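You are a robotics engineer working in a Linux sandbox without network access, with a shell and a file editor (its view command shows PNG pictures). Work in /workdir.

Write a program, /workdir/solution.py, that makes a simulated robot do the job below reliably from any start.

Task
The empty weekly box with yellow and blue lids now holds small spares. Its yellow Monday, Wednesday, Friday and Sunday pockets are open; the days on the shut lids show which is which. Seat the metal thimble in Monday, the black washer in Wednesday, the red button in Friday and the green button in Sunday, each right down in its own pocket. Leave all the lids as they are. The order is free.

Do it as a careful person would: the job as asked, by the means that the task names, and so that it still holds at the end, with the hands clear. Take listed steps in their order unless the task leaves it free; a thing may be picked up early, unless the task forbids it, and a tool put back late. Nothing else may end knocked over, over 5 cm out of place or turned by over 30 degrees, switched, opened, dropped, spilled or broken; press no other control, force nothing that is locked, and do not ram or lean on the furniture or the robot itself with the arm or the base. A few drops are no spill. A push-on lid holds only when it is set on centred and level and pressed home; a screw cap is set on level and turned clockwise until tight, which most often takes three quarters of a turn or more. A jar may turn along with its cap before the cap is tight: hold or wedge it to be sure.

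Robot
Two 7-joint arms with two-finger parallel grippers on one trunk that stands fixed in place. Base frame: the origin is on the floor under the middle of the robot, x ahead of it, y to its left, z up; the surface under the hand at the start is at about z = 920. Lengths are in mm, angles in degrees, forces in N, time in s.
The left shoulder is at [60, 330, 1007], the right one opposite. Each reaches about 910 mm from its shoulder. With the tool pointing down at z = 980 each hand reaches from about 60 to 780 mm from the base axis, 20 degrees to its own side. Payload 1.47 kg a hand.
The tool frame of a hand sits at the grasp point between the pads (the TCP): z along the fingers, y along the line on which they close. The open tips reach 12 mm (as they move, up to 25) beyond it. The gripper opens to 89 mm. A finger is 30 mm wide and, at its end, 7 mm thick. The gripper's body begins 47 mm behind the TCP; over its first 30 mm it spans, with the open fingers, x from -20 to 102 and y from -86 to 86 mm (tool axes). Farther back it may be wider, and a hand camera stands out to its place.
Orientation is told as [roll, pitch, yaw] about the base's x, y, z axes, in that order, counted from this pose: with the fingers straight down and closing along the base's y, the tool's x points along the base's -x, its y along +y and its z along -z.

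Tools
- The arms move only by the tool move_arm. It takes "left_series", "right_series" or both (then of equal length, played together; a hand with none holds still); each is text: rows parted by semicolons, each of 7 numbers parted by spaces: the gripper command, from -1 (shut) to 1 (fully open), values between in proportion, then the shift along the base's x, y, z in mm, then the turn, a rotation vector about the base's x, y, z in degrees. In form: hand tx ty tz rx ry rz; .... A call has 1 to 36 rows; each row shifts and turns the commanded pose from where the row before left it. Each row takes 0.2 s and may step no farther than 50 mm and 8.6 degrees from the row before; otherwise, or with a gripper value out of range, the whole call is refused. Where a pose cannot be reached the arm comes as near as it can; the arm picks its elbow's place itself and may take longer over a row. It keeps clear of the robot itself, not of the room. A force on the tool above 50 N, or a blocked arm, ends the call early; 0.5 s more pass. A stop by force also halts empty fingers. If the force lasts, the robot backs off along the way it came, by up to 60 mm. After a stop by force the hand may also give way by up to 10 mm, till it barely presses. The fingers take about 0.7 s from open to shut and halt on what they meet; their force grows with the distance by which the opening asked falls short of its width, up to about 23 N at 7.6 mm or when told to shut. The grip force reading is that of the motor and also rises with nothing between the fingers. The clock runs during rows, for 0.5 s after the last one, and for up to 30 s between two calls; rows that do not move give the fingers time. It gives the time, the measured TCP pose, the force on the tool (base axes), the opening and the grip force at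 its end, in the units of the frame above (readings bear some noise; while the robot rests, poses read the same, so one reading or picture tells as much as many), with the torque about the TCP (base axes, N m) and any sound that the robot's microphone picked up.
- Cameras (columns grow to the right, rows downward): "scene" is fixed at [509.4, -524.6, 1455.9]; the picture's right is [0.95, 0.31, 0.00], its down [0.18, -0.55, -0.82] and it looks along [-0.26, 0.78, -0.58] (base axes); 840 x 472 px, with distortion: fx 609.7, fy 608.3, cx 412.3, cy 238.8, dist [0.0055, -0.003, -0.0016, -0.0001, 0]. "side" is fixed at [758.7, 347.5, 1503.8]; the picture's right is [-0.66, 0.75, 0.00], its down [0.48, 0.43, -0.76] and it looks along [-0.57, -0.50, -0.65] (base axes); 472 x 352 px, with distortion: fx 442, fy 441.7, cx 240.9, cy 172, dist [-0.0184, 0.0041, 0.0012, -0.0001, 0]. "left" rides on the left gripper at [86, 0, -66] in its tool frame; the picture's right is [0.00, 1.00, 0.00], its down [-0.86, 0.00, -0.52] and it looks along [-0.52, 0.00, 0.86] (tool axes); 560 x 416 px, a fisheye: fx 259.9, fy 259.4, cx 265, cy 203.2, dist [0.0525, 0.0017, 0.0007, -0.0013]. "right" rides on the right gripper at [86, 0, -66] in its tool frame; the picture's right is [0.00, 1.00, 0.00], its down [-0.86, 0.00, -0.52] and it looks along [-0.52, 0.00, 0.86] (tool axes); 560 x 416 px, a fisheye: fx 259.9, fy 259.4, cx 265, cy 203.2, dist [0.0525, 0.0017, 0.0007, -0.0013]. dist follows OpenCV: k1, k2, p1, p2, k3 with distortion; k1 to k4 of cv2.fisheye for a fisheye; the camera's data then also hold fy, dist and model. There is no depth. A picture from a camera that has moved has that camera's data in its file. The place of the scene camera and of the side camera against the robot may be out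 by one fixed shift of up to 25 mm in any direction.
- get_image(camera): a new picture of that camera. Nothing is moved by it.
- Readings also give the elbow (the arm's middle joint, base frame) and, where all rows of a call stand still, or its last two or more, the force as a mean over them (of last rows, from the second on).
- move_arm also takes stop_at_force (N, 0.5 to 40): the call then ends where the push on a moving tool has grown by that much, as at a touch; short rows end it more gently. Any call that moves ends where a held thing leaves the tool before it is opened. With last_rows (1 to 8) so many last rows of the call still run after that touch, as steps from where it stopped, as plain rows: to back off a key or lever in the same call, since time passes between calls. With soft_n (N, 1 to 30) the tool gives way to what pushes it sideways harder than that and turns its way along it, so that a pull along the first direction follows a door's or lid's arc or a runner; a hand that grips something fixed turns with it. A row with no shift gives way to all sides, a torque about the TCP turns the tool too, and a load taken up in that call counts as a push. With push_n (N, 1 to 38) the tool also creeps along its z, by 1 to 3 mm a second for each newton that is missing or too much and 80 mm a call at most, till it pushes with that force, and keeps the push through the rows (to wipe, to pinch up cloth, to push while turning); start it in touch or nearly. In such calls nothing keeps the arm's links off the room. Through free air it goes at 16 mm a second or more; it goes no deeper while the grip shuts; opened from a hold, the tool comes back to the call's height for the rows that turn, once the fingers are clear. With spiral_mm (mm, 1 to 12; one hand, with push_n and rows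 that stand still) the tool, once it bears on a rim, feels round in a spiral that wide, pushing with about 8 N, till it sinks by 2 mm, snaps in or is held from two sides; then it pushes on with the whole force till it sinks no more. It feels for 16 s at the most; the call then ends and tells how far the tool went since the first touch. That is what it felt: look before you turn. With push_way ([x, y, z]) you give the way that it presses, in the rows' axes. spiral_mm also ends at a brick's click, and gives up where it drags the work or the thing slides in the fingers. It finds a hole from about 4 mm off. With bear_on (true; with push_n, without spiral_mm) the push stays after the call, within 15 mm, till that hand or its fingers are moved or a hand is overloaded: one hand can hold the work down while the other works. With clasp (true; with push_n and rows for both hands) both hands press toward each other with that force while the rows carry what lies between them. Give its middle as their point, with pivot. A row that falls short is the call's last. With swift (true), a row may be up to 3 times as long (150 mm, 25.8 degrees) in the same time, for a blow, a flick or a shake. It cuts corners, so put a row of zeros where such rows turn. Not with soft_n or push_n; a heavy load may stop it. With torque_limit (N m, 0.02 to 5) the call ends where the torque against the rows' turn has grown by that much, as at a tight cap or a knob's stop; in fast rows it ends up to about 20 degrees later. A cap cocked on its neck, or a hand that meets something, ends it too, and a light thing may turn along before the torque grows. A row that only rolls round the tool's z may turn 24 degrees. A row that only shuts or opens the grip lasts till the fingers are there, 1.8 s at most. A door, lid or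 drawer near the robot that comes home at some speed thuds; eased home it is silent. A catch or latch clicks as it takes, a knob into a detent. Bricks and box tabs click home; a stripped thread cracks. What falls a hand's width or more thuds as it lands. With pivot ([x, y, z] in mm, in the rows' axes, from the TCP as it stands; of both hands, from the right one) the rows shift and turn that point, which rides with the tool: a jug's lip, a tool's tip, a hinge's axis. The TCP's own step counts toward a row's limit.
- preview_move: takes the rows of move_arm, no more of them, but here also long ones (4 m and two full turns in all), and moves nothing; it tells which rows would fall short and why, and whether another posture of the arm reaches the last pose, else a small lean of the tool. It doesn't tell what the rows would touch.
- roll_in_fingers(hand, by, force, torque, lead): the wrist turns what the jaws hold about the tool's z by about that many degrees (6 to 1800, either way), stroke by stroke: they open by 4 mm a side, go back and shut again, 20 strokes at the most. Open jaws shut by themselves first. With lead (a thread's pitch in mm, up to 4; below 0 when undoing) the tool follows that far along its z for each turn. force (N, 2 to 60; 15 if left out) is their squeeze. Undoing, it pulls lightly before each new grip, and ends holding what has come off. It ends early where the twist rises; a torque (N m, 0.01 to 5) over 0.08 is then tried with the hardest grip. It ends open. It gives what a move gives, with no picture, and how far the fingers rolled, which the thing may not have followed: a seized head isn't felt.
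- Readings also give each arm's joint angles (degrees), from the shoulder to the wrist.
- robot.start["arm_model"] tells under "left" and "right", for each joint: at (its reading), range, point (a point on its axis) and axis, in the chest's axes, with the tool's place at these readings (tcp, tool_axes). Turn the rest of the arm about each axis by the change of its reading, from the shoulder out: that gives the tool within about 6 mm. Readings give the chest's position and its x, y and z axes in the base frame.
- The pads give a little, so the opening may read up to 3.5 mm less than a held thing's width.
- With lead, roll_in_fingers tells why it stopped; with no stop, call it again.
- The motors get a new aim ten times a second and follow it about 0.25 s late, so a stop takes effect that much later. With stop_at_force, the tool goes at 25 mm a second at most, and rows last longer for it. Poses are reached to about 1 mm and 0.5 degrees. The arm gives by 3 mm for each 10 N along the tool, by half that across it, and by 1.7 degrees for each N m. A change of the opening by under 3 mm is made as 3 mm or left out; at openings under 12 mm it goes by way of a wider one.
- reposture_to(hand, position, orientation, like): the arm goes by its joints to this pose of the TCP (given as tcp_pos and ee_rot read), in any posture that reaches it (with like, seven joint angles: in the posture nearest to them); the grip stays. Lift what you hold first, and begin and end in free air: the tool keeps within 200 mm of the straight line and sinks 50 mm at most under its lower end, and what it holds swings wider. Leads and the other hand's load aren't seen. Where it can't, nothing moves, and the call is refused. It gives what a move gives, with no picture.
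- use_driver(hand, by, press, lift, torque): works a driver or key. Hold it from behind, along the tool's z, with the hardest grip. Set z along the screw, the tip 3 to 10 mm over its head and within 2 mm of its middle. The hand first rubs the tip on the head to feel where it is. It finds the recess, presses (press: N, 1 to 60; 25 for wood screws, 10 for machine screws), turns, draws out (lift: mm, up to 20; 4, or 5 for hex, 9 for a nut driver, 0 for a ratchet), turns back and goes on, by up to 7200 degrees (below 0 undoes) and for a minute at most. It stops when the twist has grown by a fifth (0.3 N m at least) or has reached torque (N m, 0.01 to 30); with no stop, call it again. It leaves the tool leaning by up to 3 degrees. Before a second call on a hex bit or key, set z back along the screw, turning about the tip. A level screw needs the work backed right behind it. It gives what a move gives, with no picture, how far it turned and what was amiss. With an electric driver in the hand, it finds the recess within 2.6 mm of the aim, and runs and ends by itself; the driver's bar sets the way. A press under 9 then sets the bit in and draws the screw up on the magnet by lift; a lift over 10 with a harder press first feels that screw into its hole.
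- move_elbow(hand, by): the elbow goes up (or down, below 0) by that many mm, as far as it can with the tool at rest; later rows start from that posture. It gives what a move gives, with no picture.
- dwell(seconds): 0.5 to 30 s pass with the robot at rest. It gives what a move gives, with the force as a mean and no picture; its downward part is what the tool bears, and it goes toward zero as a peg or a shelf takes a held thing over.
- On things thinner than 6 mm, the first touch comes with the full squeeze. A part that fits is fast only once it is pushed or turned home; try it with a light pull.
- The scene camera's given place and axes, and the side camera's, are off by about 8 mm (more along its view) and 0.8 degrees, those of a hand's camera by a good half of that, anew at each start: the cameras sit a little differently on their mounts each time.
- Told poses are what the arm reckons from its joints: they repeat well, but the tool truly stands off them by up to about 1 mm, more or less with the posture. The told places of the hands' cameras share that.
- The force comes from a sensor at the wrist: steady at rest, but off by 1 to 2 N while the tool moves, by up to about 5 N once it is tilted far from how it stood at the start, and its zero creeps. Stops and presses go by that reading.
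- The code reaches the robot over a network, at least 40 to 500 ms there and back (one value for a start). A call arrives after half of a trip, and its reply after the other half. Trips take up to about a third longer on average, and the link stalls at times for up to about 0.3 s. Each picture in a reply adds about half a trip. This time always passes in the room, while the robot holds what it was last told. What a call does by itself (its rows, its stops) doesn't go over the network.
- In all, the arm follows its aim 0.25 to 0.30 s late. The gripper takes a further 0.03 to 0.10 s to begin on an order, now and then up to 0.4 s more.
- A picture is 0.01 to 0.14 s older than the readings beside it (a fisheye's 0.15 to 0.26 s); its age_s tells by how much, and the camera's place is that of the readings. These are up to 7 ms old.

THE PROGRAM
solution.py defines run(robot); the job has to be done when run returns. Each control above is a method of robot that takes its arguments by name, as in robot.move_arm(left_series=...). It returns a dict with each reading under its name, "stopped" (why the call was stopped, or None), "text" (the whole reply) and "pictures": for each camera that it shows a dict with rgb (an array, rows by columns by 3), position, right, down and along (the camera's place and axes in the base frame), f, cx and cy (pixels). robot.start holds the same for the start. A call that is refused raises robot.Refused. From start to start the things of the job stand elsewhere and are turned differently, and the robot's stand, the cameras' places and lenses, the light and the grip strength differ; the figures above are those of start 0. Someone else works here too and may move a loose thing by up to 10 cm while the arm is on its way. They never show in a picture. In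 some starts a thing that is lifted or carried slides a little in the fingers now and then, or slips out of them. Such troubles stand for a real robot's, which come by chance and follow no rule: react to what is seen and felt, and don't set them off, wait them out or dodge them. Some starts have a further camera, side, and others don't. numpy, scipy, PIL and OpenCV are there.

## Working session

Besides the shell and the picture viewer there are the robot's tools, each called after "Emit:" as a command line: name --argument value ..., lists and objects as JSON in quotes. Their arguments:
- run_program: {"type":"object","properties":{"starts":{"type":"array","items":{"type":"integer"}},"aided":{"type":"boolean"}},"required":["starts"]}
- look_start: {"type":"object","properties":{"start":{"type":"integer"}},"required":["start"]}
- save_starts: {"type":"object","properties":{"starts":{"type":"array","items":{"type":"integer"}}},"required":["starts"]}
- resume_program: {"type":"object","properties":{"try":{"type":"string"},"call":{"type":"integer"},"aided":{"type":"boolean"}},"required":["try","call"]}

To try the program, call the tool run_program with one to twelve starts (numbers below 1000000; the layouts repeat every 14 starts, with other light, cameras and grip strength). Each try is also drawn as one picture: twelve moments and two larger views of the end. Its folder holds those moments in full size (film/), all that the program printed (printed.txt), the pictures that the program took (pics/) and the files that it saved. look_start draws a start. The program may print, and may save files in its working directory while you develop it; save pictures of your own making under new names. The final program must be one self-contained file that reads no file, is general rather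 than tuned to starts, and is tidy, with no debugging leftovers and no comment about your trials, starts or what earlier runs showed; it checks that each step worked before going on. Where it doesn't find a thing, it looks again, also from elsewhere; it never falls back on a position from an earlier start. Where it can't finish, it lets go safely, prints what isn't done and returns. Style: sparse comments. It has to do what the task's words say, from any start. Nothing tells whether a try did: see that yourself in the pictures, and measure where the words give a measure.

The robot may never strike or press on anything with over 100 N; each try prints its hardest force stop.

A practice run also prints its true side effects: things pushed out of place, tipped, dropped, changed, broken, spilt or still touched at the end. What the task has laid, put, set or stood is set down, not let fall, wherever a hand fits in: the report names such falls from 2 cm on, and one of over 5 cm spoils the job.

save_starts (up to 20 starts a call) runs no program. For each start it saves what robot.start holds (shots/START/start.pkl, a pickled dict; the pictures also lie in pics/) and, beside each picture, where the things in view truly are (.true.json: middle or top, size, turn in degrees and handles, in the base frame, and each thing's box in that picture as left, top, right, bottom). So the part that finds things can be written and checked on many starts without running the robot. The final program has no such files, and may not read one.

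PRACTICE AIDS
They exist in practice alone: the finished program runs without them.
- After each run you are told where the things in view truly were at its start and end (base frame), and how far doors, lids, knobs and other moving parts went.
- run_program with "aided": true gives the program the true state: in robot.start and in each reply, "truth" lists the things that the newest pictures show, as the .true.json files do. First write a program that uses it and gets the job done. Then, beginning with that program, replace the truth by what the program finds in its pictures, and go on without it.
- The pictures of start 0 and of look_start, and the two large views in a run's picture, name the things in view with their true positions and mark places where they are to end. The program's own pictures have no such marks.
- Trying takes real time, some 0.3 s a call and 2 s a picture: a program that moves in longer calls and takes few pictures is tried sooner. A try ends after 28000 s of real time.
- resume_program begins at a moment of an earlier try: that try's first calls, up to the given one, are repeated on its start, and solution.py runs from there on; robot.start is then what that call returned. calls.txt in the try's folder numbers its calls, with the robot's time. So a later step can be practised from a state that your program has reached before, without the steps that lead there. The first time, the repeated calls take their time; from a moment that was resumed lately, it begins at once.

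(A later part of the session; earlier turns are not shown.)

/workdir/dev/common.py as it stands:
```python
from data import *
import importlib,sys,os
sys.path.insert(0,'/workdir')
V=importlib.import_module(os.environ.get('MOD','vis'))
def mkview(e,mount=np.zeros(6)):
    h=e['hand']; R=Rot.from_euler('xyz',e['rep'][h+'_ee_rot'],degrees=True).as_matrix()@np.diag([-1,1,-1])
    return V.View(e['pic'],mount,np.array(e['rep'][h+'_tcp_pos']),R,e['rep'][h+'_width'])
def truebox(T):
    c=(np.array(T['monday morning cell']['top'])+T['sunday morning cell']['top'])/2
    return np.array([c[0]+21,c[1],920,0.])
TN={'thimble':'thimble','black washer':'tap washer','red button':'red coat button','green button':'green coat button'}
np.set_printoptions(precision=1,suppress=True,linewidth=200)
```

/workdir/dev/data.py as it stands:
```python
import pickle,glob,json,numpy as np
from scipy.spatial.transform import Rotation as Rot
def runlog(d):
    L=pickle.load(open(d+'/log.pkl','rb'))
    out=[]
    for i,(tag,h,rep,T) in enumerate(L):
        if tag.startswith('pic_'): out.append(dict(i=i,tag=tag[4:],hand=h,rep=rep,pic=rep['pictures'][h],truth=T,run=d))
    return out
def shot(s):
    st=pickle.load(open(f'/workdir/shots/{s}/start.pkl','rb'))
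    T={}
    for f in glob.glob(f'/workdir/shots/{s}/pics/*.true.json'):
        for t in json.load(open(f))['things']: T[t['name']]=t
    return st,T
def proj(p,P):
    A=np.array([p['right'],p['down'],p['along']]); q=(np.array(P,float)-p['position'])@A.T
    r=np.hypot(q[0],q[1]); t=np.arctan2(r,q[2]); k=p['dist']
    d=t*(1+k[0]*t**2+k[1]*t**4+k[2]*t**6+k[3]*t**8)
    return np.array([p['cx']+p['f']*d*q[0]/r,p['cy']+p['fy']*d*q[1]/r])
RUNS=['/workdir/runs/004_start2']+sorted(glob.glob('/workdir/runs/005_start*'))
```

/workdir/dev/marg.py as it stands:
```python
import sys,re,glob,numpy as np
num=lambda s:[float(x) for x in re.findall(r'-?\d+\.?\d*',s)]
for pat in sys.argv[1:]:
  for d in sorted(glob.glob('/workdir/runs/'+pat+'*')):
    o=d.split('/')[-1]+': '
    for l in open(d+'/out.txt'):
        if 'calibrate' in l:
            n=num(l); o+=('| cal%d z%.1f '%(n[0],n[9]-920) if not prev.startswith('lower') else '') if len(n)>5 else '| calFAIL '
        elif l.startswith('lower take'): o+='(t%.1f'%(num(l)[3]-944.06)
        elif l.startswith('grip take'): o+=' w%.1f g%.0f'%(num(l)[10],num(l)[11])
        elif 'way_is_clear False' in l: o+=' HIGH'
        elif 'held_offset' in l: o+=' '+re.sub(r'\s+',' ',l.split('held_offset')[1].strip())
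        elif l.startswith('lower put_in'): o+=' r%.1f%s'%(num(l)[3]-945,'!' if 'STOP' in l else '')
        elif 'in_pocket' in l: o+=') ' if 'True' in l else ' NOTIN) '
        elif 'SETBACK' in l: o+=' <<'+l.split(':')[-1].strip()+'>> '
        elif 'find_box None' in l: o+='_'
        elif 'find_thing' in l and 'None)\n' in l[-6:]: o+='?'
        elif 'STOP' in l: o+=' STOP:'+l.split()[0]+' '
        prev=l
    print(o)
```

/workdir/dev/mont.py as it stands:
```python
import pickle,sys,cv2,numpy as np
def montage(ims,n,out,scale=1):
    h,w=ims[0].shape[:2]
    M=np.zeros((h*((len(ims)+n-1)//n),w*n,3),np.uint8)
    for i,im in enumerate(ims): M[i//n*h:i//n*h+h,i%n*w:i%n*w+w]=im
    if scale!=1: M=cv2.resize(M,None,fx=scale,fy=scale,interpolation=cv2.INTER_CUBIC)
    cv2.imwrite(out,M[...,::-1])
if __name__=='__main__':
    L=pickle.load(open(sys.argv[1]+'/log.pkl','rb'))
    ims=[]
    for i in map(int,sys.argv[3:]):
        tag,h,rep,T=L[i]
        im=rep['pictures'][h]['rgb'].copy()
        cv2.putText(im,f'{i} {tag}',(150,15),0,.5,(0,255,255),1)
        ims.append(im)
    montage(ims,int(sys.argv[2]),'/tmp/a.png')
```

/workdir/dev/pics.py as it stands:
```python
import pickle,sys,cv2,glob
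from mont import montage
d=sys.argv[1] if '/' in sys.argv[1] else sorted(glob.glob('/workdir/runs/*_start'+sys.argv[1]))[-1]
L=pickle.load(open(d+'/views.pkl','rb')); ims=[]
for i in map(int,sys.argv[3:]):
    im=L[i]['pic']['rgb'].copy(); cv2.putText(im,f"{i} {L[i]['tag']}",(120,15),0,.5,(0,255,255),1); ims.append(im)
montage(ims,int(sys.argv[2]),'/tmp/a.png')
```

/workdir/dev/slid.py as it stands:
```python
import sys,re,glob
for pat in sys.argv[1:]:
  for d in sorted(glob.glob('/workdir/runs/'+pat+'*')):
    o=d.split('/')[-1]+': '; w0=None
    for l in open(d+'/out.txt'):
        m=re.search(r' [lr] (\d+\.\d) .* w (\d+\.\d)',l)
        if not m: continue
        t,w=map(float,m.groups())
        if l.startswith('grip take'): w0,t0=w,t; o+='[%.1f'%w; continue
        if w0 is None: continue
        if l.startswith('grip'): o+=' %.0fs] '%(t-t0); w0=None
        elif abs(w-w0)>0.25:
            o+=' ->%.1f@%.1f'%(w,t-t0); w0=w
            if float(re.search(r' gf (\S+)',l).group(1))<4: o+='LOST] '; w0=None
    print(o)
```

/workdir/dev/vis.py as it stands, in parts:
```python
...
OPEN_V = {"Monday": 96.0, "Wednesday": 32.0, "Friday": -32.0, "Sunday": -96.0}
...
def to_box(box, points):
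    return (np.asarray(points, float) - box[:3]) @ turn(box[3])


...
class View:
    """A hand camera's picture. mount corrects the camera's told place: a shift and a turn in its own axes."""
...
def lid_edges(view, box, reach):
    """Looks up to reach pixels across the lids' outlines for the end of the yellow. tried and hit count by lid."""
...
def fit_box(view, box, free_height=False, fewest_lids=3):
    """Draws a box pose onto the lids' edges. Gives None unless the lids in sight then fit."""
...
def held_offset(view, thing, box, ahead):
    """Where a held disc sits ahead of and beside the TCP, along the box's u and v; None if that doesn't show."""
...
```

Emit:
run_program --starts '[606,707,202]' --aided true

```text
start 606: the program ran to its end; ended at 733 s after 604 calls; force stops 0; side effects: none; picture: runs/012_start606/film.png
truly, at the start (base frame, mm): thimble middle [434.0, 131.0, 930.0], turned -52.0 degrees; monday morning cell top [569.0, 46.0, 922.0], turned -90.0 degrees; tap washer middle [467.0, -32.0, 922.0], turned -148.0 degrees; wednesday morning cell top [569.0, -18.0, 922.0], turned -90.0 degrees; red coat button middle [431.0, 40.0, 922.0], turned -146.0 degrees; friday morning cell top [569.0, -82.0, 922.0], turned -90.0 degrees; green coat button middle [567.0, -195.0, 922.0], turned 115.0 degrees; sunday morning cell top [569.0, -146.0, 922.0], turned -90.0 degrees; bottle cork middle [480.0, -270.0, 937.0], turned -90.0 degrees; sunday morning lid middle [585.0, -146.0, 960.0], turned to 85.0 degrees (shut 0.0, open 85.0); saturday morning lid middle [566.0, -114.0, 939.0], turned to -0.0 degrees (shut 0.0, open 85.0); friday morning lid middle [585.0, -82.0, 960.0], turned to 85.0 degrees (shut 0.0,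 open 85.0); monday morning lid middle [585.0, 46.0, 960.0], turned to 85.0 degrees (shut 0.0, open 85.0); thursday morning lid middle [566.0, -50.0, 939.0], turned to -0.0 degrees (shut 0.0, open 85.0); wednesday morning lid middle [585.0, -18.0, 960.0], turned to 85.0 degrees (shut 0.0, open 85.0); tuesday morning lid middle [567.0, 14.0, 939.0], turned to -0.0 degrees (shut 0.0, open 85.0)
truly, at the end (base frame, mm): thimble middle [566.0, 44.0, 932.0], turned -41.0 degrees; monday morning cell top [569.0, 46.0, 922.0], turned -90.0 degrees; tap washer middle [465.0, -38.0, 922.0], turned -152.0 degrees; wednesday morning cell top [569.0, -18.0, 922.0], turned -90.0 degrees; red coat button middle [436.0, 47.0, 922.0], turned -153.0 degrees; friday morning cell top [569.0, -82.0, 922.0], turned -90.0 degrees; green coat button middle [569.0, -144.0, 924.0], turned -154.0 degrees; sunday morning cell top [569.0, -146.0, 922.0], turned -90.0 degrees; bottle cork middle [480.0, -270.0, 937.0], turned -90.0 degrees; kitchen scale tare button middle [474.0, 595.0, 939.0], slid to -0.0 (shut 0.0, open 2.0); sunday morning lid middle [585.0, -146.0, 960.0], turned to 85.0 degrees (shut 0.0, open 85.0); saturday morning lid middle [566.0, -114.0, 939.0], turned to -0.0 degrees (shut 0.0, open 85.0); kitchen scale middle [560.0, 650.0, 929.0], turned -90.0 degrees; brass pestle middle [672.0, -288.0, 936.0], turned 179.0 degrees; sunday evening lid middle [613.0, -146.0, 939.0], turned to -0.0 degrees (shut 0.0, open 85.0)
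truly, parts that move: sunday morning lid turns from 0 (shut) to 85 (open) degrees: 85 at the start, 85 to 85 on the way, 85 at the end; saturday morning lid turns from 0 (shut) to 85 (open) degrees: -0 at the start, -0 to -0 on the way, -0 at the end; friday morning lid turns from 0 (shut) to 85 (open) degrees: 85 at the start, 85 to 85 on the way, 85 at the end; monday morning lid turns from 0 (shut) to 85 (open) degrees: 85 at the start, 85 to 85 on the way, 85 at the end; thursday morning lid turns from 0 (shut) to 85 (open) degrees: -0 at the start, -0 to -0 on the way, -0 at the end; wednesday morning lid turns from 0 (shut) to 85 (open) degrees: 85 at the start, 85 to 85 on the way, 85 at the end; tuesday morning lid turns from 0 (shut) to 85 (open) degrees: -0 at the start, -0 to -0 on the way, -0 at the end; monday evening lid turns from 0 (shut) to 85 (open) degrees: -0 at the start, -0 to -0 on the way, -0 at the end
thimble: it slipped out of the fingers
black washer: the box is no longer where it was seen
black washer: the box is no longer where it was seen
black washer: the box is no longer where it was seen
black washer: the box is no longer where it was seen
black washer: the box is no longer where it was seen
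black washer: the box is no longer where it was seen
black washer: the box is no longer where it was seen
black washer: the box is no longer where it was seen
black washer: the box is no longer where it was seen
black washer: the box is no longer where it was seen
red button: the box is no longer where it was seen
red button: it slipped out of the fingers
red button: the box is no longer where it was seen
red button: the box is no longer where it was seen
red button: the box is no longer where it was seen
red button: the box is no longer where it was seen
red button: the box is no longer where it was seen
red button: the box is no longer where it was seen
red button: the box is no longer where it was seen
red button: the box is no longer where it was seen
Not done: the black washer is not seated in Wednesday.
Not done: the red button is not seated in Friday.

start 707: the program ran to its end; ended at 775 s after 494 calls; force stops 0; side effects: none; picture: runs/012_start707/film.png
truly, at the start (base frame, mm): thimble middle [405.0, 95.0, 930.0], turned 120.0 degrees; monday morning cell top [519.0, 96.0, 922.0], turned -90.0 degrees; tap washer middle [389.0, 28.0, 922.0], turned 75.0 degrees; wednesday morning cell top [519.0, 32.0, 922.0], turned -90.0 degrees; red coat button middle [463.0, 47.0, 922.0], turned -81.0 degrees; friday morning cell top [519.0, -32.0, 922.0], turned -90.0 degrees; green coat button middle [394.0, -11.0, 922.0], turned 47.0 degrees; sunday morning cell top [519.0, -96.0, 922.0], turned -90.0 degrees; monday morning lid middle [535.0, 96.0, 960.0], turned to 85.0 degrees (shut 0.0, open 85.0); tuesday morning lid middle [517.0, 64.0, 939.0], turned to -0.0 degrees (shut 0.0, open 85.0); wednesday morning lid middle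 [535.0, 32.0, 960.0], turned to 85.0 degrees (shut 0.0, open 85.0); monday evening lid middle [564.0, 96.0, 939.0], turned to -0.0 degrees (shut 0.0, open 85.0); thursday morning lid middle [517.0, 0.0, 939.0], turned to -0.0 degrees (shut 0.0, open 85.0); tuesday evening lid middle [564.0, 64.0, 939.0], turned to -0.0 degrees (shut 0.0, open 85.0); friday morning lid middle [535.0, -32.0, 960.0], turned to 85.0 degrees (shut 0.0, open 85.0); wednesday evening lid middle [564.0, 32.0, 939.0], turned to -0.0 degrees (shut 0.0, open 85.0)
truly, at the end (base frame, mm): thimble middle [520.0, 99.0, 932.0], turned 116.0 degrees; monday morning cell top [519.0, 96.0, 922.0], turned -90.0 degrees; tap washer middle [478.0, 56.0, 922.0], turned -155.0 degrees; wednesday morning cell top [519.0, 32.0, 922.0], turned -90.0 degrees; red coat button middle [462.0, 57.0, 925.0], turned -82.0 degrees; friday morning cell top [519.0, -32.0, 922.0], turned -90.0 degrees; green coat button middle [520.0, -97.0, 924.0], turned 51.0 degrees; sunday morning cell top [519.0, -96.0, 922.0], turned -90.0 degrees; bottle cork middle [430.0, -220.0, 937.0], turned -90.0 degrees; brass pestle middle [622.0, -238.0, 936.0], turned 179.0 degrees; sunday morning lid middle [535.0, -96.0, 960.0], turned to 85.0 degrees (shut 0.0, open 85.0); monday morning lid middle [535.0, 96.0, 960.0], turned to 85.0 degrees (shut 0.0, open 85.0); chilled lamb cube middle [651.0, 450.0, 937.0], turned 180.0 degrees; sour cherry middle [662.0, -451.0, 934.0], turned 139.0 degrees; walnut middle [662.0, 281.0, 939.0], turned -144.0 degrees; walnut middle [648.0, 238.0, 939.0], turned -72.0 degrees
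truly, parts that move: monday morning lid turns from 0 (shut) to 85 (open) degrees: 85 at the start, 85 to 85 on the way, 85 at the end; tuesday morning lid turns from 0 (shut) to 85 (open) degrees: -0 at the start, -0 to -0 on the way, -0 at the end; wednesday morning lid turns from 0 (shut) to 85 (open) degrees: 85 at the start, 85 to 85 on the way, 85 at the end; monday evening lid turns from 0 (shut) to 85 (open) degrees: -0 at the start, -0 to -0 on the way, -0 at the end; thursday morning lid turns from 0 (shut) to 85 (open) degrees: -0 at the start, -0 to -0 on the way, -0 at the end; tuesday evening lid turns from 0 (shut) to 85 (open) degrees: -0 at the start, -0 to -0 on the way, -0 at the end; friday morning lid turns from 0 (shut) to 85 (open) degrees: 85 at the start, 85 to 85 on the way, 85 at the end; wednesday evening lid turns from 0 (shut) to 85 (open) degrees: -0 at the start, -0 to -0 on the way, -0 at the end
black washer: it slipped out of the fingers
black washer: it slipped out of the fingers
black washer: the box is no longer where it was seen
black washer: it was not found
black washer: it was not found
red button: the box is no longer where it was seen
red button: the box is no longer where it was seen
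red button: the box is no longer where it was seen
red button: the box is no longer where it was seen
red button: the box is no longer where it was seen
red button: the box is no longer where it was seen
red button: the box is no longer where it was seen
red button: the box is no longer where it was seen
red button: the box is no longer where it was seen
red button: the box is no longer where it was seen
Not done: the black washer is not seated in Wednesday.
Not done: the red button is not seated in Friday.

start 202: the program ran to its end; ended at 617 s after 532 calls; force stops 0; side effects: none; picture: runs/012_start202/film.png
truly, at the start (base frame, mm): thimble middle [380.0, 189.0, 930.0], turned -86.0 degrees; monday morning cell top [519.0, 96.0, 922.0], turned -90.0 degrees; tap washer middle [466.0, 23.0, 922.0], turned 58.0 degrees; wednesday morning cell top [519.0, 32.0, 922.0], turned -90.0 degrees; red coat button middle [452.0, 104.0, 922.0], turned -28.0 degrees; friday morning cell top [519.0, -32.0, 922.0], turned -90.0 degrees; green coat button middle [409.0, -146.0, 922.0], turned 136.0 degrees; sunday morning cell top [519.0, -96.0, 922.0], turned -90.0 degrees; sunday morning lid middle [535.0, -96.0, 960.0], turned to 85.0 degrees (shut 0.0, open 85.0); friday morning lid middle [535.0, -32.0, 960.0], turned to 85.0 degrees (shut 0.0, open 85.0); bottle cork middle [430.0, -220.0, 937.0], turned -90.0 degrees; saturday morning lid middle [516.0, -64.0, 939.0], turned to -0.0 degrees (shut 0.0, open 85.0); thursday morning lid middle [517.0, 0.0, 939.0], turned to -0.0 degrees (shut 0.0, open 85.0); wednesday morning lid middle [535.0, 32.0, 960.0], turned to 85.0 degrees (shut 0.0, open 85.0); sunday evening lid middle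 [563.0, -96.0, 939.0], turned to -0.0 degrees (shut 0.0, open 85.0); saturday evening lid middle [563.0, -64.0, 939.0], turned to -0.0 degrees (shut 0.0, open 85.0)
truly, at the end (base frame, mm): thimble middle [518.0, 95.0, 932.0], turned -98.0 degrees; monday morning cell top [519.0, 96.0, 922.0], turned -90.0 degrees; tap washer middle [475.0, 29.0, 922.0], turned 63.0 degrees; wednesday morning cell top [519.0, 32.0, 922.0], turned -90.0 degrees; red coat button middle [460.0, -29.0, 922.0], turned 25.0 degrees; friday morning cell top [519.0, -32.0, 922.0], turned -90.0 degrees; green coat button middle [518.0, -93.0, 924.0], turned 135.0 degrees; sunday morning cell top [519.0, -96.0, 922.0], turned -90.0 degrees; bottle cork middle [430.0, -220.0, 937.0], turned -90.0 degrees; kitchen scale tare button middle [424.0, 645.0, 939.0], slid to -0.0 (shut 0.0, open 2.0); brass pestle middle [622.0, -238.0, 936.0], turned 179.0 degrees; sunday morning lid middle [535.0, -96.0, 960.0], turned to 85.0 degrees (shut 0.0, open 85.0); monday morning lid middle [535.0, 96.0, 960.0], turned to 85.0 degrees (shut 0.0, open 85.0); chilled lamb cube middle [651.0, 450.0, 937.0], turned 180.0 degrees; sour cherry middle [662.0, -451.0, 934.0], turned 139.0 degrees; walnut middle [662.0, 281.0, 939.0], turned -144.0 degrees
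truly, parts that move: sunday morning lid turns from 0 (shut) to 85 (open) degrees: 85 at the start, 85 to 85 on the way, 85 at the end; friday morning lid turns from 0 (shut) to 85 (open) degrees: 85 at the start, 85 to 85 on the way, 85 at the end; saturday morning lid turns from 0 (shut) to 85 (open) degrees: -0 at the start, -0 to -0 on the way, -0 at the end; thursday morning lid turns from 0 (shut) to 85 (open) degrees: -0 at the start, -0 to -0 on the way, -0 at the end; wednesday morning lid turns from 0 (shut) to 85 (open) degrees: 85 at the start, 85 to 85 on the way, 85 at the end; sunday evening lid turns from 0 (shut) to 85 (open) degrees: -0 at the start, -0 to -0 on the way, -0 at the end; saturday evening lid turns from 0 (shut) to 85 (open) degrees: -0 at the start, -0 to -0 on the way, -0 at the end; monday morning lid turns from 0 (shut) to 85 (open) degrees: 85 at the start, 85 to 85 on the way, 85 at the end
thimble: it is no longer where it was seen
black washer: the grip did not sit right
black washer: the grip did not sit right
black washer: the box is no longer where it was seen
black washer: the box is no longer where it was seen
black washer: the grip did not sit right
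black washer: the box is no longer where it was seen
black washer: the box is no longer where it was seen
black washer: the grip did not sit right
black washer: the box is no longer where it was seen
black washer: the grip did not sit right
red button: the box is no longer where it was seen
red button: it slipped out of the fingers
red button: the box is no longer where it was seen
red button: the box is no longer where it was seen
red button: the box is no longer where it was seen
red button: the box is no longer where it was seen
red button: the box is no longer where it was seen
red button: the box is no longer where it was seen
red button: the box is no longer where it was seen
red button: the box is no longer where it was seen
Not done: the black washer is not seated in Wednesday.
Not done: the red button is not seated in Friday.
```

```bash
cd /workdir/dev && python3 marg.py 012 | fold -w 3000; python3 slid.py 012; grep -n "PIC.*refit" ../runs/012_start606/out.txt | head -6;  grep -n "PIC.*refit" ../runs/012_start606/out.txt | tail -3
```

```text
012_start202: | cal4 z-1.1 ? <<it is no longer where it was seen>> ??(t0.4 w16.4 g20 r22.2) ??(t0.7 w22.1 g4 <<the grip did not sit right>>  NOTIN)  NOTIN) ??(t0.7 w21.6 g4 <<the grip did not sit right>>  NOTIN)  NOTIN) ??(t0.7 w21.6 g5 <<the box is no longer where it was seen>>  NOTIN)  NOTIN) ??(t0.4 w21.6 g4 <<the box is no longer where it was seen>>  NOTIN)  NOTIN) ??(t0.3 w21.6 g4 <<the grip did not sit right>>  NOTIN)  NOTIN) ??(t0.4 w21.6 g5 <<the box is no longer where it was seen>>  NOTIN)  NOTIN) ??(t0.5 w21.6 g6 <<the box is no longer where it was seen>>  NOTIN)  NOTIN) ??(t0.8 w21.6 g3 <<the grip did not sit right>>  NOTIN)  NOTIN) ??(t0.6 w21.6 g6 <<the box is no longer where it was seen>>  NOTIN)  NOTIN) ??(t0.6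 w21.6 g3 <<the grip did not sit right>>  NOTIN)  NOTIN) ??(t0.5 w23.9 g17 <<the box is no longer where it was seen>>  NOTIN)  NOTIN) ??(t0.8 w24.4 g17 STOP:carry  <<it slipped out of the fingers>>  NOTIN)  NOTIN) ??(t0.4 w24.4 g17 <<the box is no longer where it was seen>>  NOTIN)  NOTIN) ??(t0.3 w23.9 g17 <<the box is no longer where it was seen>>  NOTIN)  NOTIN) ??(t0.3 w23.9 g17 <<the box is no longer where it was seen>>  NOTIN)  NOTIN) ??(t0.3 w23.9 g17 <<the box is no longer where it was seen>>  NOTIN)  NOTIN) ??(t0.3 w23.9 g17 <<the box is no longer where it was seen>>  NOTIN)  NOTIN) ??(t0.4 w23.9 g18 <<the box is no longer where it was seen>>  NOTIN)  NOTIN) ??(t0.6 w23.9 g18 <<the box is no longer where it was seen>>  NOTIN)  NOTIN) ??(t0.4 w23.9 g18 <<the box is no longer where it was seen>>  NOTIN)  NOTIN) | cal4 z0.4 ??(t0.3 w24.4 g17 [6.2 1. ] r21.5) 
012_start606: | cal4 z0.3 ??(t0.5 w16.4 g18 STOP:carry  <<it slipped out of the fingers>>  NOTIN)  NOTIN) ??(t0.7 w16.4 g17 r22.4) | cal4 z0.7 ??(t0.3 w22.1 g8 <<the box is no longer where it was seen>>  NOTIN)  NOTIN) ??(t-0.1 w21.6 g8 <<the box is no longer where it was seen>>  NOTIN)  NOTIN) ??(t0.1 w22.1 g8 <<the box is no longer where it was seen>>  STOP:back_off  NOTIN)  NOTIN) ??(t0.3 w21.6 g9 <<the box is no longer where it was seen>>  NOTIN)  NOTIN) ??(t0.1 w21.6 g8 <<the box is no longer where it was seen>>  NOTIN)  NOTIN) ??(t0.2 w21.6 g8 <<the box is no longer where it was seen>>  NOTIN)  NOTIN) ??(t0.3 w21.6 g8 <<the box is no longer where it was seen>>  NOTIN)  NOTIN) ??(t0.0 w21.6 g9 <<the box is no longer where it was seen>>  NOTIN)  NOTIN) ??(t0.0 w21.6 g8 <<the box is no longer where it was seen>>  NOTIN)  NOTIN) ??(t0.0 w21.6 g8 <<the box is no longer where it was seen>>  NOTIN)  NOTIN) ??(t0.2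 w24.4 g17 <<the box is no longer where it was seen>>  NOTIN)  NOTIN) ??(t0.2 w24.4 g17 STOP:carry  <<it slipped out of the fingers>>  NOTIN)  NOTIN) ??(t0.1 w24.4 g18 <<the box is no longer where it was seen>>  NOTIN)  NOTIN) ??(t0.1 w24.4 g18 <<the box is no longer where it was seen>>  NOTIN)  NOTIN) ??(t0.1 w24.4 g18 <<the box is no longer where it was seen>>  NOTIN)  NOTIN) ??(t0.0 w24.4 g17 <<the box is no longer where it was seen>>  NOTIN)  NOTIN) ??(t0.2 w24.4 g18 <<the box is no longer where it was seen>>  NOTIN)  NOTIN) ??(t0.3 w24.4 g17 <<the box is no longer where it was seen>>  NOTIN)  NOTIN) ??(t0.1 w24.4 g18 <<the box is no longer where it was seen>>  NOTIN)  NOTIN) ??(t0.1 w24.4 g17 <<the box is no longer where it was seen>>  NOTIN)  NOTIN) ????(t0.3 w24.4 g18 [ 5. -1.5] r21.9) 
012_start707: | cal4 z0.5 ???(t0.4 w16.5 g17 r22.4) (t0.4 w21.9 g4 <<it slipped out of the fingers>>  NOTIN)  NOTIN) (t0.1 w21.9 g6 <<it slipped out of the fingers>>  NOTIN)  NOTIN) (t0.3 w24.3 g19 <<the box is no longer where it was seen>>  STOP:back_off  NOTIN)  NOTIN) ???| cal4 z0.2 ?| cal4 z0.3 ?| cal4 z0.3 ?? <<it was not found>>  NOTIN)  NOTIN) ?| cal4 z0.3 ?| cal4 z0.2 ??| cal4 z0.3 ??? <<it was not found>>  NOTIN)  NOTIN) ??(t0.5 w24.3 g17 <<the box is no longer where it was seen>>  NOTIN)  NOTIN) ??(t0.3 w24.3 g18 <<the box is no longer where it was seen>>  NOTIN)  NOTIN) ??(t0.5 w24.3 g17 <<the box is no longer where it was seen>>  NOTIN)  NOTIN) ??(t0.5 w24.3 g18 <<the box is no longer where it was seen>>  NOTIN)  NOTIN) ??(t0.5 w24.3 g18 <<the box is no longer where it was seen>>  NOTIN)  NOTIN) ??(t0.2 w24.3 g18 <<the box is no longer where it was seen>>  NOTIN)  NOTIN) ??(t0.3 w24.3 g17 <<the box is no longer where it was seen>>  NOTIN)  NOTIN) ??(t0.4 w24.3 g18 <<the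 box is no longer where it was seen>>  NOTIN)  NOTIN) ??(t0.3 w24.3 g18 <<the box is no longer where it was seen>>  NOTIN)  NOTIN) ??(t0.3 w24.3 g18 <<the box is no longer where it was seen>>  NOTIN)  NOTIN) | cal4 z0.2 _??(t0.0 w24.3 g18 [6. 1.2] r21.3) 
012_start202: [16.4 13s] [22.1 ->88.8@2.9LOST] [21.6 ->88.8@3.0LOST] [21.6 9s] [21.6 9s] [21.6 ->88.8@2.9LOST] [21.6 9s] [21.6 9s] [21.6 ->88.4@3.0LOST] [21.6 9s] [21.6 ->88.8@2.9LOST] [23.9 10s] [24.4 ->22.5@3.6LOST] [24.4 7s] [23.9 7s] [23.9 7s] [23.9 7s] [23.9 7s] [23.9 7s] [23.9 7s] [23.9 7s] [24.4 12s] 
012_start606: [16.4 ->13.2@4.9LOST] [16.4 10s] [22.1 10s] [21.6 10s] [22.1 10s] [21.6 10s] [21.6 10s] [21.6 10s] [21.6 10s] [21.6 10s] [21.6 10s] [21.6 10s] [24.4 13s] [24.4 ->22.5@2.1LOST] [24.4 13s] [24.4 12s] [24.4 13s] [24.4 12s] [24.4 13s] [24.4 12s] [24.4 13s] [24.4 13s] [24.4 14s] 
012_start707: [16.5 15s] [21.9 ->88.8@5.3LOST] [21.9 ->88.8@8.7LOST] [24.3 12s] [24.3 13s] [24.3 13s] [24.3 13s] [24.3 14s] [24.3 14s] [24.3 11s] [24.3 14s] [24.3 14s] [24.3 11s] [24.3 11s] [24.3 14s] 
93:  PIC 13 put_in/refit_box
97:  PIC 14 put_in/refit_box
156:  PIC 23 put_in/refit_box
205:  PIC 29 put_in/refit_box
254:  PIC 35 put_in/refit_box
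303:  PIC 41 put_in/refit_box
1079:  PIC 136 put_in/refit_box
1129:  PIC 142 put_in/refit_box
1134:  PIC 143 put_in/refit_box
```

```bash
cd /workdir/dev && python3 pics.py 606 3 13 14 23 136 142 143; sed -n 18,50p ../runs/012_start202/out.txt | cut -c1-170; grep -B3 -A3 "STOP.*held\|back_off.*STOP" ../runs/012_start606/out.txt | cut -c1-200
```

```text
  PIC 4 sightings/hand_over_to
    fit_box [535.8   0.6 922.6  -0.3]
    find_box [535.8   0.6 922.6  -0.3]
    calibrate (4, (array([ 0.6,  2.3,  5.2,  0.1, -0. ,  0.2]), array([541.9,   1. , 918.9,  -0. ])))
sightings hover_over l 16.4 [ 481.8   61.5 1098.8] err [-0.1  0.4 -0.1] yaw -0.0 F [0.2 0.1 0. ] w 88.8 gf 0.0 
  PIC 5 sightings/look
    fit_box [541.3   1.3 918.9  -0.1]
    find_box [541.3   1.3 918.9  -0.1]
    find_thing ('thimble', (array([381.1, 190.9, 918.9]), 0.91, None))
hover_over fetch l 18.6 [ 381.1  191.1 1018. ] err [ 0.   0.2 -0.9] yaw -0.1 F [0.1 0.1 0.2] w 38.0 gf 0.1 
  PIC 6 hover_over/look
    fit_box [541.9  -0.6 918.9   0.5]
    find_box [541.9  -0.6 918.9   0.5]
    find_thing ('thimble', (array([381.8, 190.7, 918.9]), 0.73, None))
    grips [[0.4824076200964326, 6.0], [15.482407620096433, 6.0], [-14.517592379903567, 6.0], [30.48240762009643, 6.0]]
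move approach l 20.1 [ 375.6  190.5 1019. ] err [-0.2 -0.1  0.1] yaw 0.5 F [-0.1 -0.3 -0.3] w 37.6 gf 0.2 
move approach l 23.1 [376.3 190.5 973.9] err [ 0.5 -0.1 -0. ] yaw 0.5 F [0.1 0.1 0.1] w 37.6 gf 0.0 
  PIC 7 fetch/approach
    find_thing ('thimble', None)
SETBACK <run_path>.Setback: it is no longer where it was seen
rise back_off l 24.6 [ 375.3  190.5 1020.4] err [-0.8 -0.1  0.4] yaw None F [0.1 0.  0.1] w 38.0 gf 0.0 
sightings hover_over l 26.5 [ 481.9   59.3 1098.1] err [ 0.5  0.4 -0.8] yaw 0.5 F [0.1 0.1 0.1] w 88.4 gf 0.0 
  PIC 8 sightings/look
    fit_box [542.    1.  918.9  -0.1]
    find_box [542.    1.  918.9  -0.1]
    find_thing ('thimble', (array([467. , 156. , 918.9]), 0.91, None))
hover_over fetch l 28.5 [ 467.   156.2 1018.7] err [-0.   0.2 -0.2] yaw -0.1 F [0.2 0.1 0.1] w 37.6 gf 0.1 
  PIC 9 hover_over/look
    fit_box [541.1   0.7 918.9   0.1]
    find_box [541.1   0.7 918.9   0.1]
    find_thing ('thimble', (array([467.5, 156.2, 918.9]), 0.73, None))
    grips [[0.06622302143423336, 6.0], [-14.933776978565767, 6.0], [15.066223021434233, 6.0], [-29.933776978565767, 6.0]]
move approach l 30.1 [ 461.5  155.6 1019.3] err [-0.  -0.6  0.4] yaw 0.1 F [0.  0.1 0.2] w 37.6 gf 0.1 
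grip take l 28.8 [428.6 131.2 953. ] err [-0.2  0.  -0.1] yaw None F [ 0.1 -0.3 -0.2] w 16.4 gf 18.0 
carry fetch l 29.8 [428.7 131.7 966.1] err [ 0.1  0.1 -0.2] yaw 0.1 F [-0.1 -0.1 -0.3] w 16.4 gf 17.9 
carry fetch l 31.5 [503.6 132.1 965.8] err [ 0.   0.3 -0.5] yaw 0.1 F [-0.1 -0.2 -0.1] w 16.4 gf 17.5 
carry fetch l 33.7 [503.1  44.2 966.7] err [-0.7 -0.4  0.4] yaw 0.1 F [-0.1 -0.2 -0.3] w 13.2 gf 0.1 STOP stopped in row 6 (left hand): the held thing left the tool; the comman
SETBACK <run_path>.Setback: it slipped out of the fingers
rise back_off l 35.1 [ 502.8   44.3 1020.4] err [-0.3  0.1  0.4] yaw None F [ 0.1 -0.2 -0.3] w 13.2 gf 0.0 
is_seated seat l 36.6 [ 603.6   44.8 1019.9] err [-0.2 -0.1 -0.6] yaw 0.1 F [-0.5 -0.6 -0.5] w 88.8 gf 0.0 
--
back_off _b r 159.7 [506.3 -17.5 952.4] err [ 0.1 -0.2 -0.2] yaw 0.1 F [0.4 0.4 0.3] w 22.1 gf 7.7 
back_off _b r 160.7 [505.9 -34.  952.4] err [-0.3  0.4 -0.2] yaw 0.1 F [0.5 0.2 0.2] w 22.1 gf 8.1 
back_off _b r 162.2 [460.9 -34.6 952.2] err [-0.  -0.1 -0.4] yaw 0.1 F [ 0.3 -0.1  0.2] w 22.1 gf 8.3 
back_off _b r 163.6 [460.5 -33.5 945.1] err [-0.5  0.4 -0.2] yaw 0.1 F [0.3 0.  0.4] w 22.1 gf 7.9 STOP stopped in row 3 (right hand): the force on the tool changed by as muc
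grip back_off r 165.1 [460.4 -33.5 945.1] err [-0.1  0.   0. ] yaw None F [0.1 0.3 0.2] w 38.0 gf 0.0 
rise back_off r 166.5 [ 460.3  -33.7 1020.6] err [-0.1 -0.2  0.6] yaw None F [0.2 0.  0.2] w 38.4 gf 0.1 
is_seated seat r 168.1 [ 606.6  -17.  1019.5] err [ 0.4  0.1 -0.6] yaw 0.1 F [0.5 0.  0.3] w 88.8 gf 0.0 
--
move take r 422.3 [425.6  38.3 945.6] err [-0.5  0.1  0.3] yaw 0.1 F [0.4 0.3 0.2] w 37.6 gf 0.0 
grip take r 423.8 [425.4  38.5 945.7] err [-0.5  0.2  0.2] yaw None F [0.3 0.2 0.4] w 24.4 gf 17.0 
carry fetch r 425.0 [425.4  38.7 952.6] err [ 0.1  0.1 -0. ] yaw 0.1 F [0.3 0.2 0.1] w 24.4 gf 17.2 
carry fetch r 425.9 [457.3  38.3 952. ] err [-48.9  -0.5  -0.6] yaw 0.1 F [0.4 0.1 0. ] w 22.5 gf 0.1 STOP stopped in row 3 (right hand): the held thing left the tool; the comma
SETBACK <run_path>.Setback: it slipped out of the fingers
rise back_off r 427.4 [ 456.9   38.6 1020.2] err [-0.4  0.3  0.2] yaw None F [0.2 0.2 0.2] w 22.5 gf 0.1 
is_seated seat r 429.2 [ 606.3  -82.3 1019.4] err [-0.2 -0.4 -0.8] yaw 0.1 F [0.2 0.2 0.2] w 88.8 gf 0.0 
```

View /tmp/a.png

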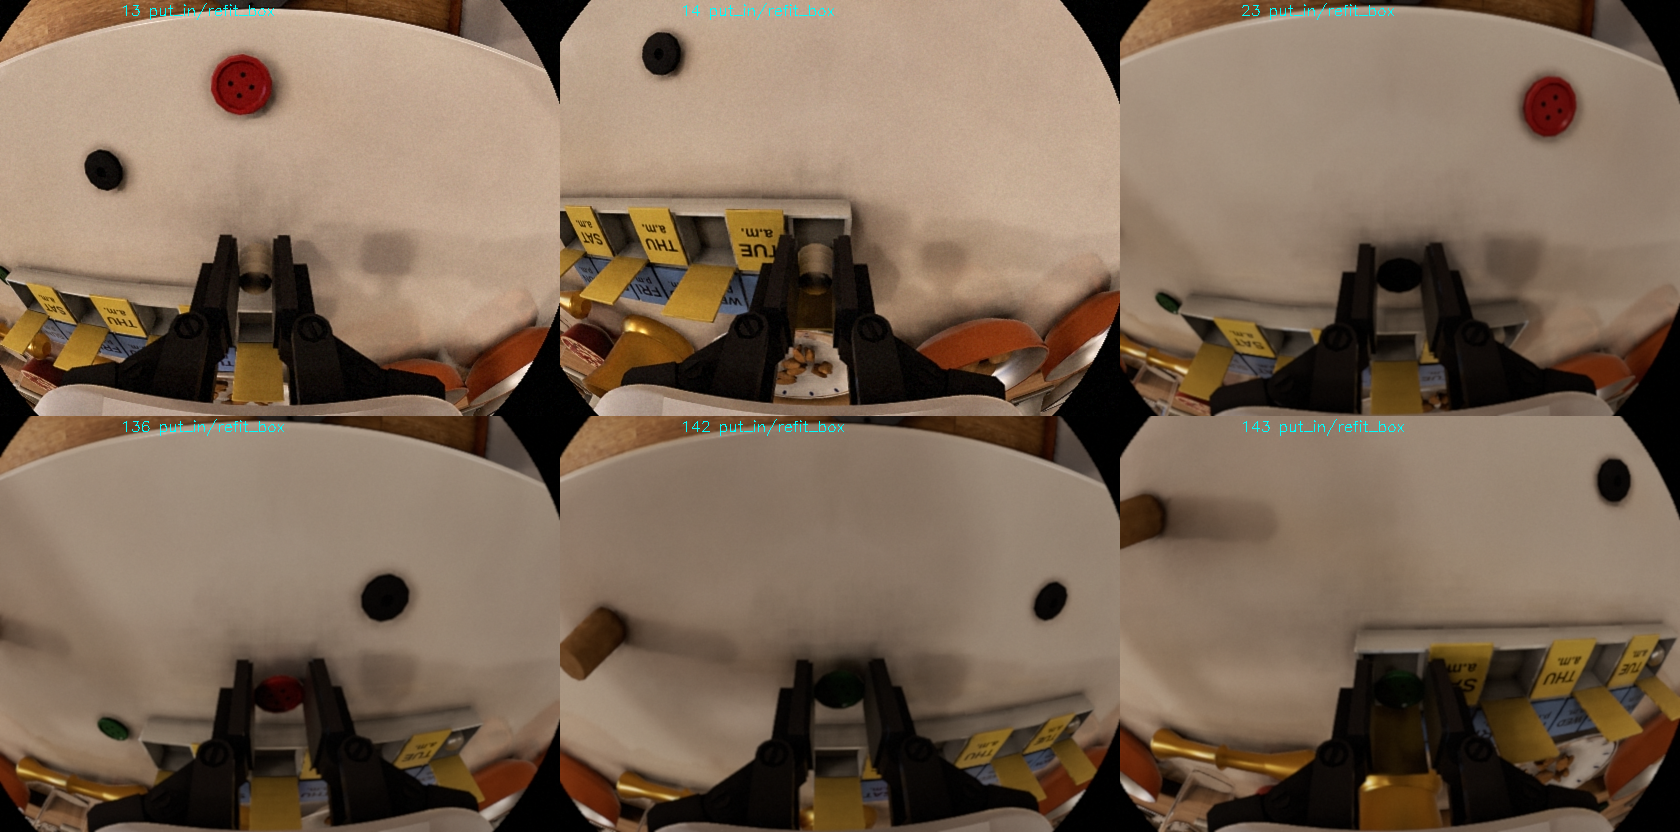

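```bash
cd /workdir/dev && cat > t_low.py <<'E'
import pickle,glob,sys,numpy as np
from common import *
np.set_printoptions(precision=1,suppress=True,linewidth=200)
for d in sorted(glob.glob('/workdir/runs/'+sys.argv[1]+'*')):
    L=pickle.load(open(d+'/views.pkl','rb')); seen={}
    for i,e in enumerate(L):
        if not e['tag'].startswith('put_in'): continue
        v=V.View(e['pic'],e['mount'],e['tcp'],e['axes'],e['opening']); box=e['box']; uv=V.to_box(box,e['tcp'])
        key=(round(uv[0]/50),round(uv[1]/32)); seen[key]=seen.get(key,0)+1
        if seen[key]>2: continue
        ed=V.lid_edges(v,box,4); f=V.fit_box(v,box,fewest_lids=2)
        off=[(lambda x:int(100*x.hit.sum()/max(x.tried.sum(),1)))(V.lid_edges(v,box+dd,4)) for dd in ([8,0,0,0],[0,8,0,0],[30,20,0,0],[-15,0,0,0])]
        T={t['name']:t for t in e['truth'] or []}
        th=min(V.THINGS,key=lambda t:abs(V.OPEN_V[t.day]-uv[1]))
        ho=V.held_offset(v,th,box,6) if th is not V.THIMBLE and uv[0]<-60 else None
        tr=(np.array(T[TN[th.name]]['centre'])-e['tcp']) if TN[th.name] in T else None
        print(d[-3:],i,uv,ed.tried.astype(int),ed.hit.astype(int),'off%',off,'fit',None if f is None else f-box,'held',ho,tr)
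E
python3 t_low.py 012
```

```text
202 11 [-85.   95.6  45.6] [ 0 25 32  8  0 18 21] [ 0 25 32  8  0 18 17] off% [41, 47, 20, 23] fit [-0.7  0.9  0.   0.2] held None [  5.   -0.2 -22. ]
202 12 [-27.5  96.   61.6] [24 34 31 10 33 34 12] [24 34 31  5 33 31 12] off% [24, 44, 20, 19] fit [ 0.3 -0.5 -0.  -0.4] held None [  4.5  -0.4 -23. ]
202 27 [-84.7  32.7  32.7] [ 0  0 19  0  0  0 11] [ 0  0 19  0  0  0 11] off% [29, 42, 0, 21] fit None held [ 5.3 -0. ] [  4.8  -0.7 -23.4]
202 33 [-85.4  32.6  33.1] [ 0  0 19  0  0  0 11] [ 0  0 19  0  0  0 11] off% [55, 37, 0, 19] fit None held [ 5.3 -0. ] [  4.1   0.  -23.5]
202 72 [-84.6 -32.   32.3] [18  0  0 10  0  0  0] [18  0  0 10  0  0  0] off% [40, 34, 4, 25] fit None held [6.2 1.5] [  4.5   0.3 -22.8]
202 83 [-84.8 -31.6  32.4] [18  0  0 10  0  0  0] [18  0  0 10  0  0  0] off% [28, 30, 14, 25] fit None held [6.  1.5] [  5.6  -0.8 -23.8]
202 135 [-85.3 -95.6  32.3] [32 17  0 16 10  0  0] [32 17  0 16 10  0  0] off% [58, 49, 1, 27] fit [ 0.7  0.5  0.  -0.4] held [6.3 1. ] [  4.6  -0.2 -23.6]
202 136 [-28.3 -97.4  47.6] [32 35 19 19 34 22 16] [32 35 19 19 34 22  1] off% [23, 45, 3, 18] fit [-0.8 -0.3  0.1  0.4] held None [  4.7   0.8 -22.9]
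606 13 [-85.4  96.   45.5] [ 0 25 32  8  0 12 21] [ 0 25 32  8  0 12 17] off% [43, 49, 28, 24] fit [-0.6  0.3  0.   0.5] held None [  6.2  -0.8 -22.2]
606 14 [-27.7  96.4  61.6] [23 34 31 10 33 34 12] [23 34 31  5 33 31 12] off% [24, 47, 22, 16] fit [ 0.9  0.1  0.  -0.5] held None [  5.9  -1.  -22.3]
606 23 [-85.3  31.4  32.1] [ 0  0 21  0  0  0  8] [ 0  0 21  0  0  0  8] off% [52, 48, 0, 26] fit None held [ 5.5 -0.2] [  5.5   0.9 -23.4]
606 29 [-85.1  32.4  32.7] [ 0  0 21  0  0  0  8] [ 0  0 21  0  0  0  8] off% [55, 51, 100, 24] fit None held [ 4.7 -0.5] [  5.2   0.7 -23.6]
606 83 [-84.8 -32.5  32.1] [20  1  0 10  0  0  0] [20  1  0 10  0  0  0] off% [37, 32, 0, 27] fit None held [ 5.5 -0.5] [  5.3  -0.2 -23.3]
606 94 [-85.  -31.9  32.4] [19  2  0  9  0  0  0] [19  2  0  9  0  0  0] off% [56, 43, 11, 30] fit None held [ 6.  -1.2] [  6.   -0.3 -23.5]
606 142 [-84.1 -95.7  33.4] [32 19  2 13  9  0  0] [32 19  2 13  9  0  0] off% [75, 66, 0, 24] fit [ 2.   2.5  0.  -0.5] held [ 5.  -1.5] [  4.2   0.  -23.7]
606 143 [-26.8 -95.2  47.7] [31 35 18 14 34 22  8] [31 33  9 14 30 20  2] off% [19, 39, 2, 16] fit [-1.2 -2.9  0.   0.3] held None [  4.7   0.3 -23. ]
707 8 [-85.6  95.7  45.7] [ 0 26 32  8  0 18 21] [ 0 26 32  8  0 18 15] off% [41, 43, 28, 22] fit [-0.7 -0.   0.   0.4] held None [  6.3  -0.1 -22.1]
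707 9 [-27.8  96.4  62. ] [24 34 32 10 33 34 16] [24 34 32  5 33 32 16] off% [26, 47, 21, 20] fit [ 0.4  0.3  0.  -0.2] held None [  5.8   0.5 -22.4]
707 24 [-84.9  31.6  32.4] [ 0  0 18  0  0  0 11] [ 0  0 18  0  0  0 11] off% [42, 40, 0, 21] fit None held None None
707 78 [-85.5 -31.9  32.8] [19  0  0 11  0  0  0] [19  0  0 11  0  0  0] off% [33, 35, 0, 21] fit None held None None
707 84 [-84.4 -32.   32.3] [20  0  0 11  0  0  0] [20  0  0 11  0  0  0] off% [36, 34, 4, 23] fit None held None [  3.4   0.5 -20.6]
707 142 [-85.3 -96.1  32. ] [32 20  0  9  0  0  0] [32 20  0  9  0  0  0] off% [62, 56, 0, 34] fit [ 0.6  0.7  0.  -0.1] held [6.  1.2] [  6.7   0.3 -23. ]
707 143 [-27.4 -97.8  48.4] [32 35 21 14 34 22  8] [32 35 21 14 29 22  5] off% [26, 41, 2, 23] fit [-0.1 -0.4  0.   0.2] held None [  6.3   0.4 -23.4]
```

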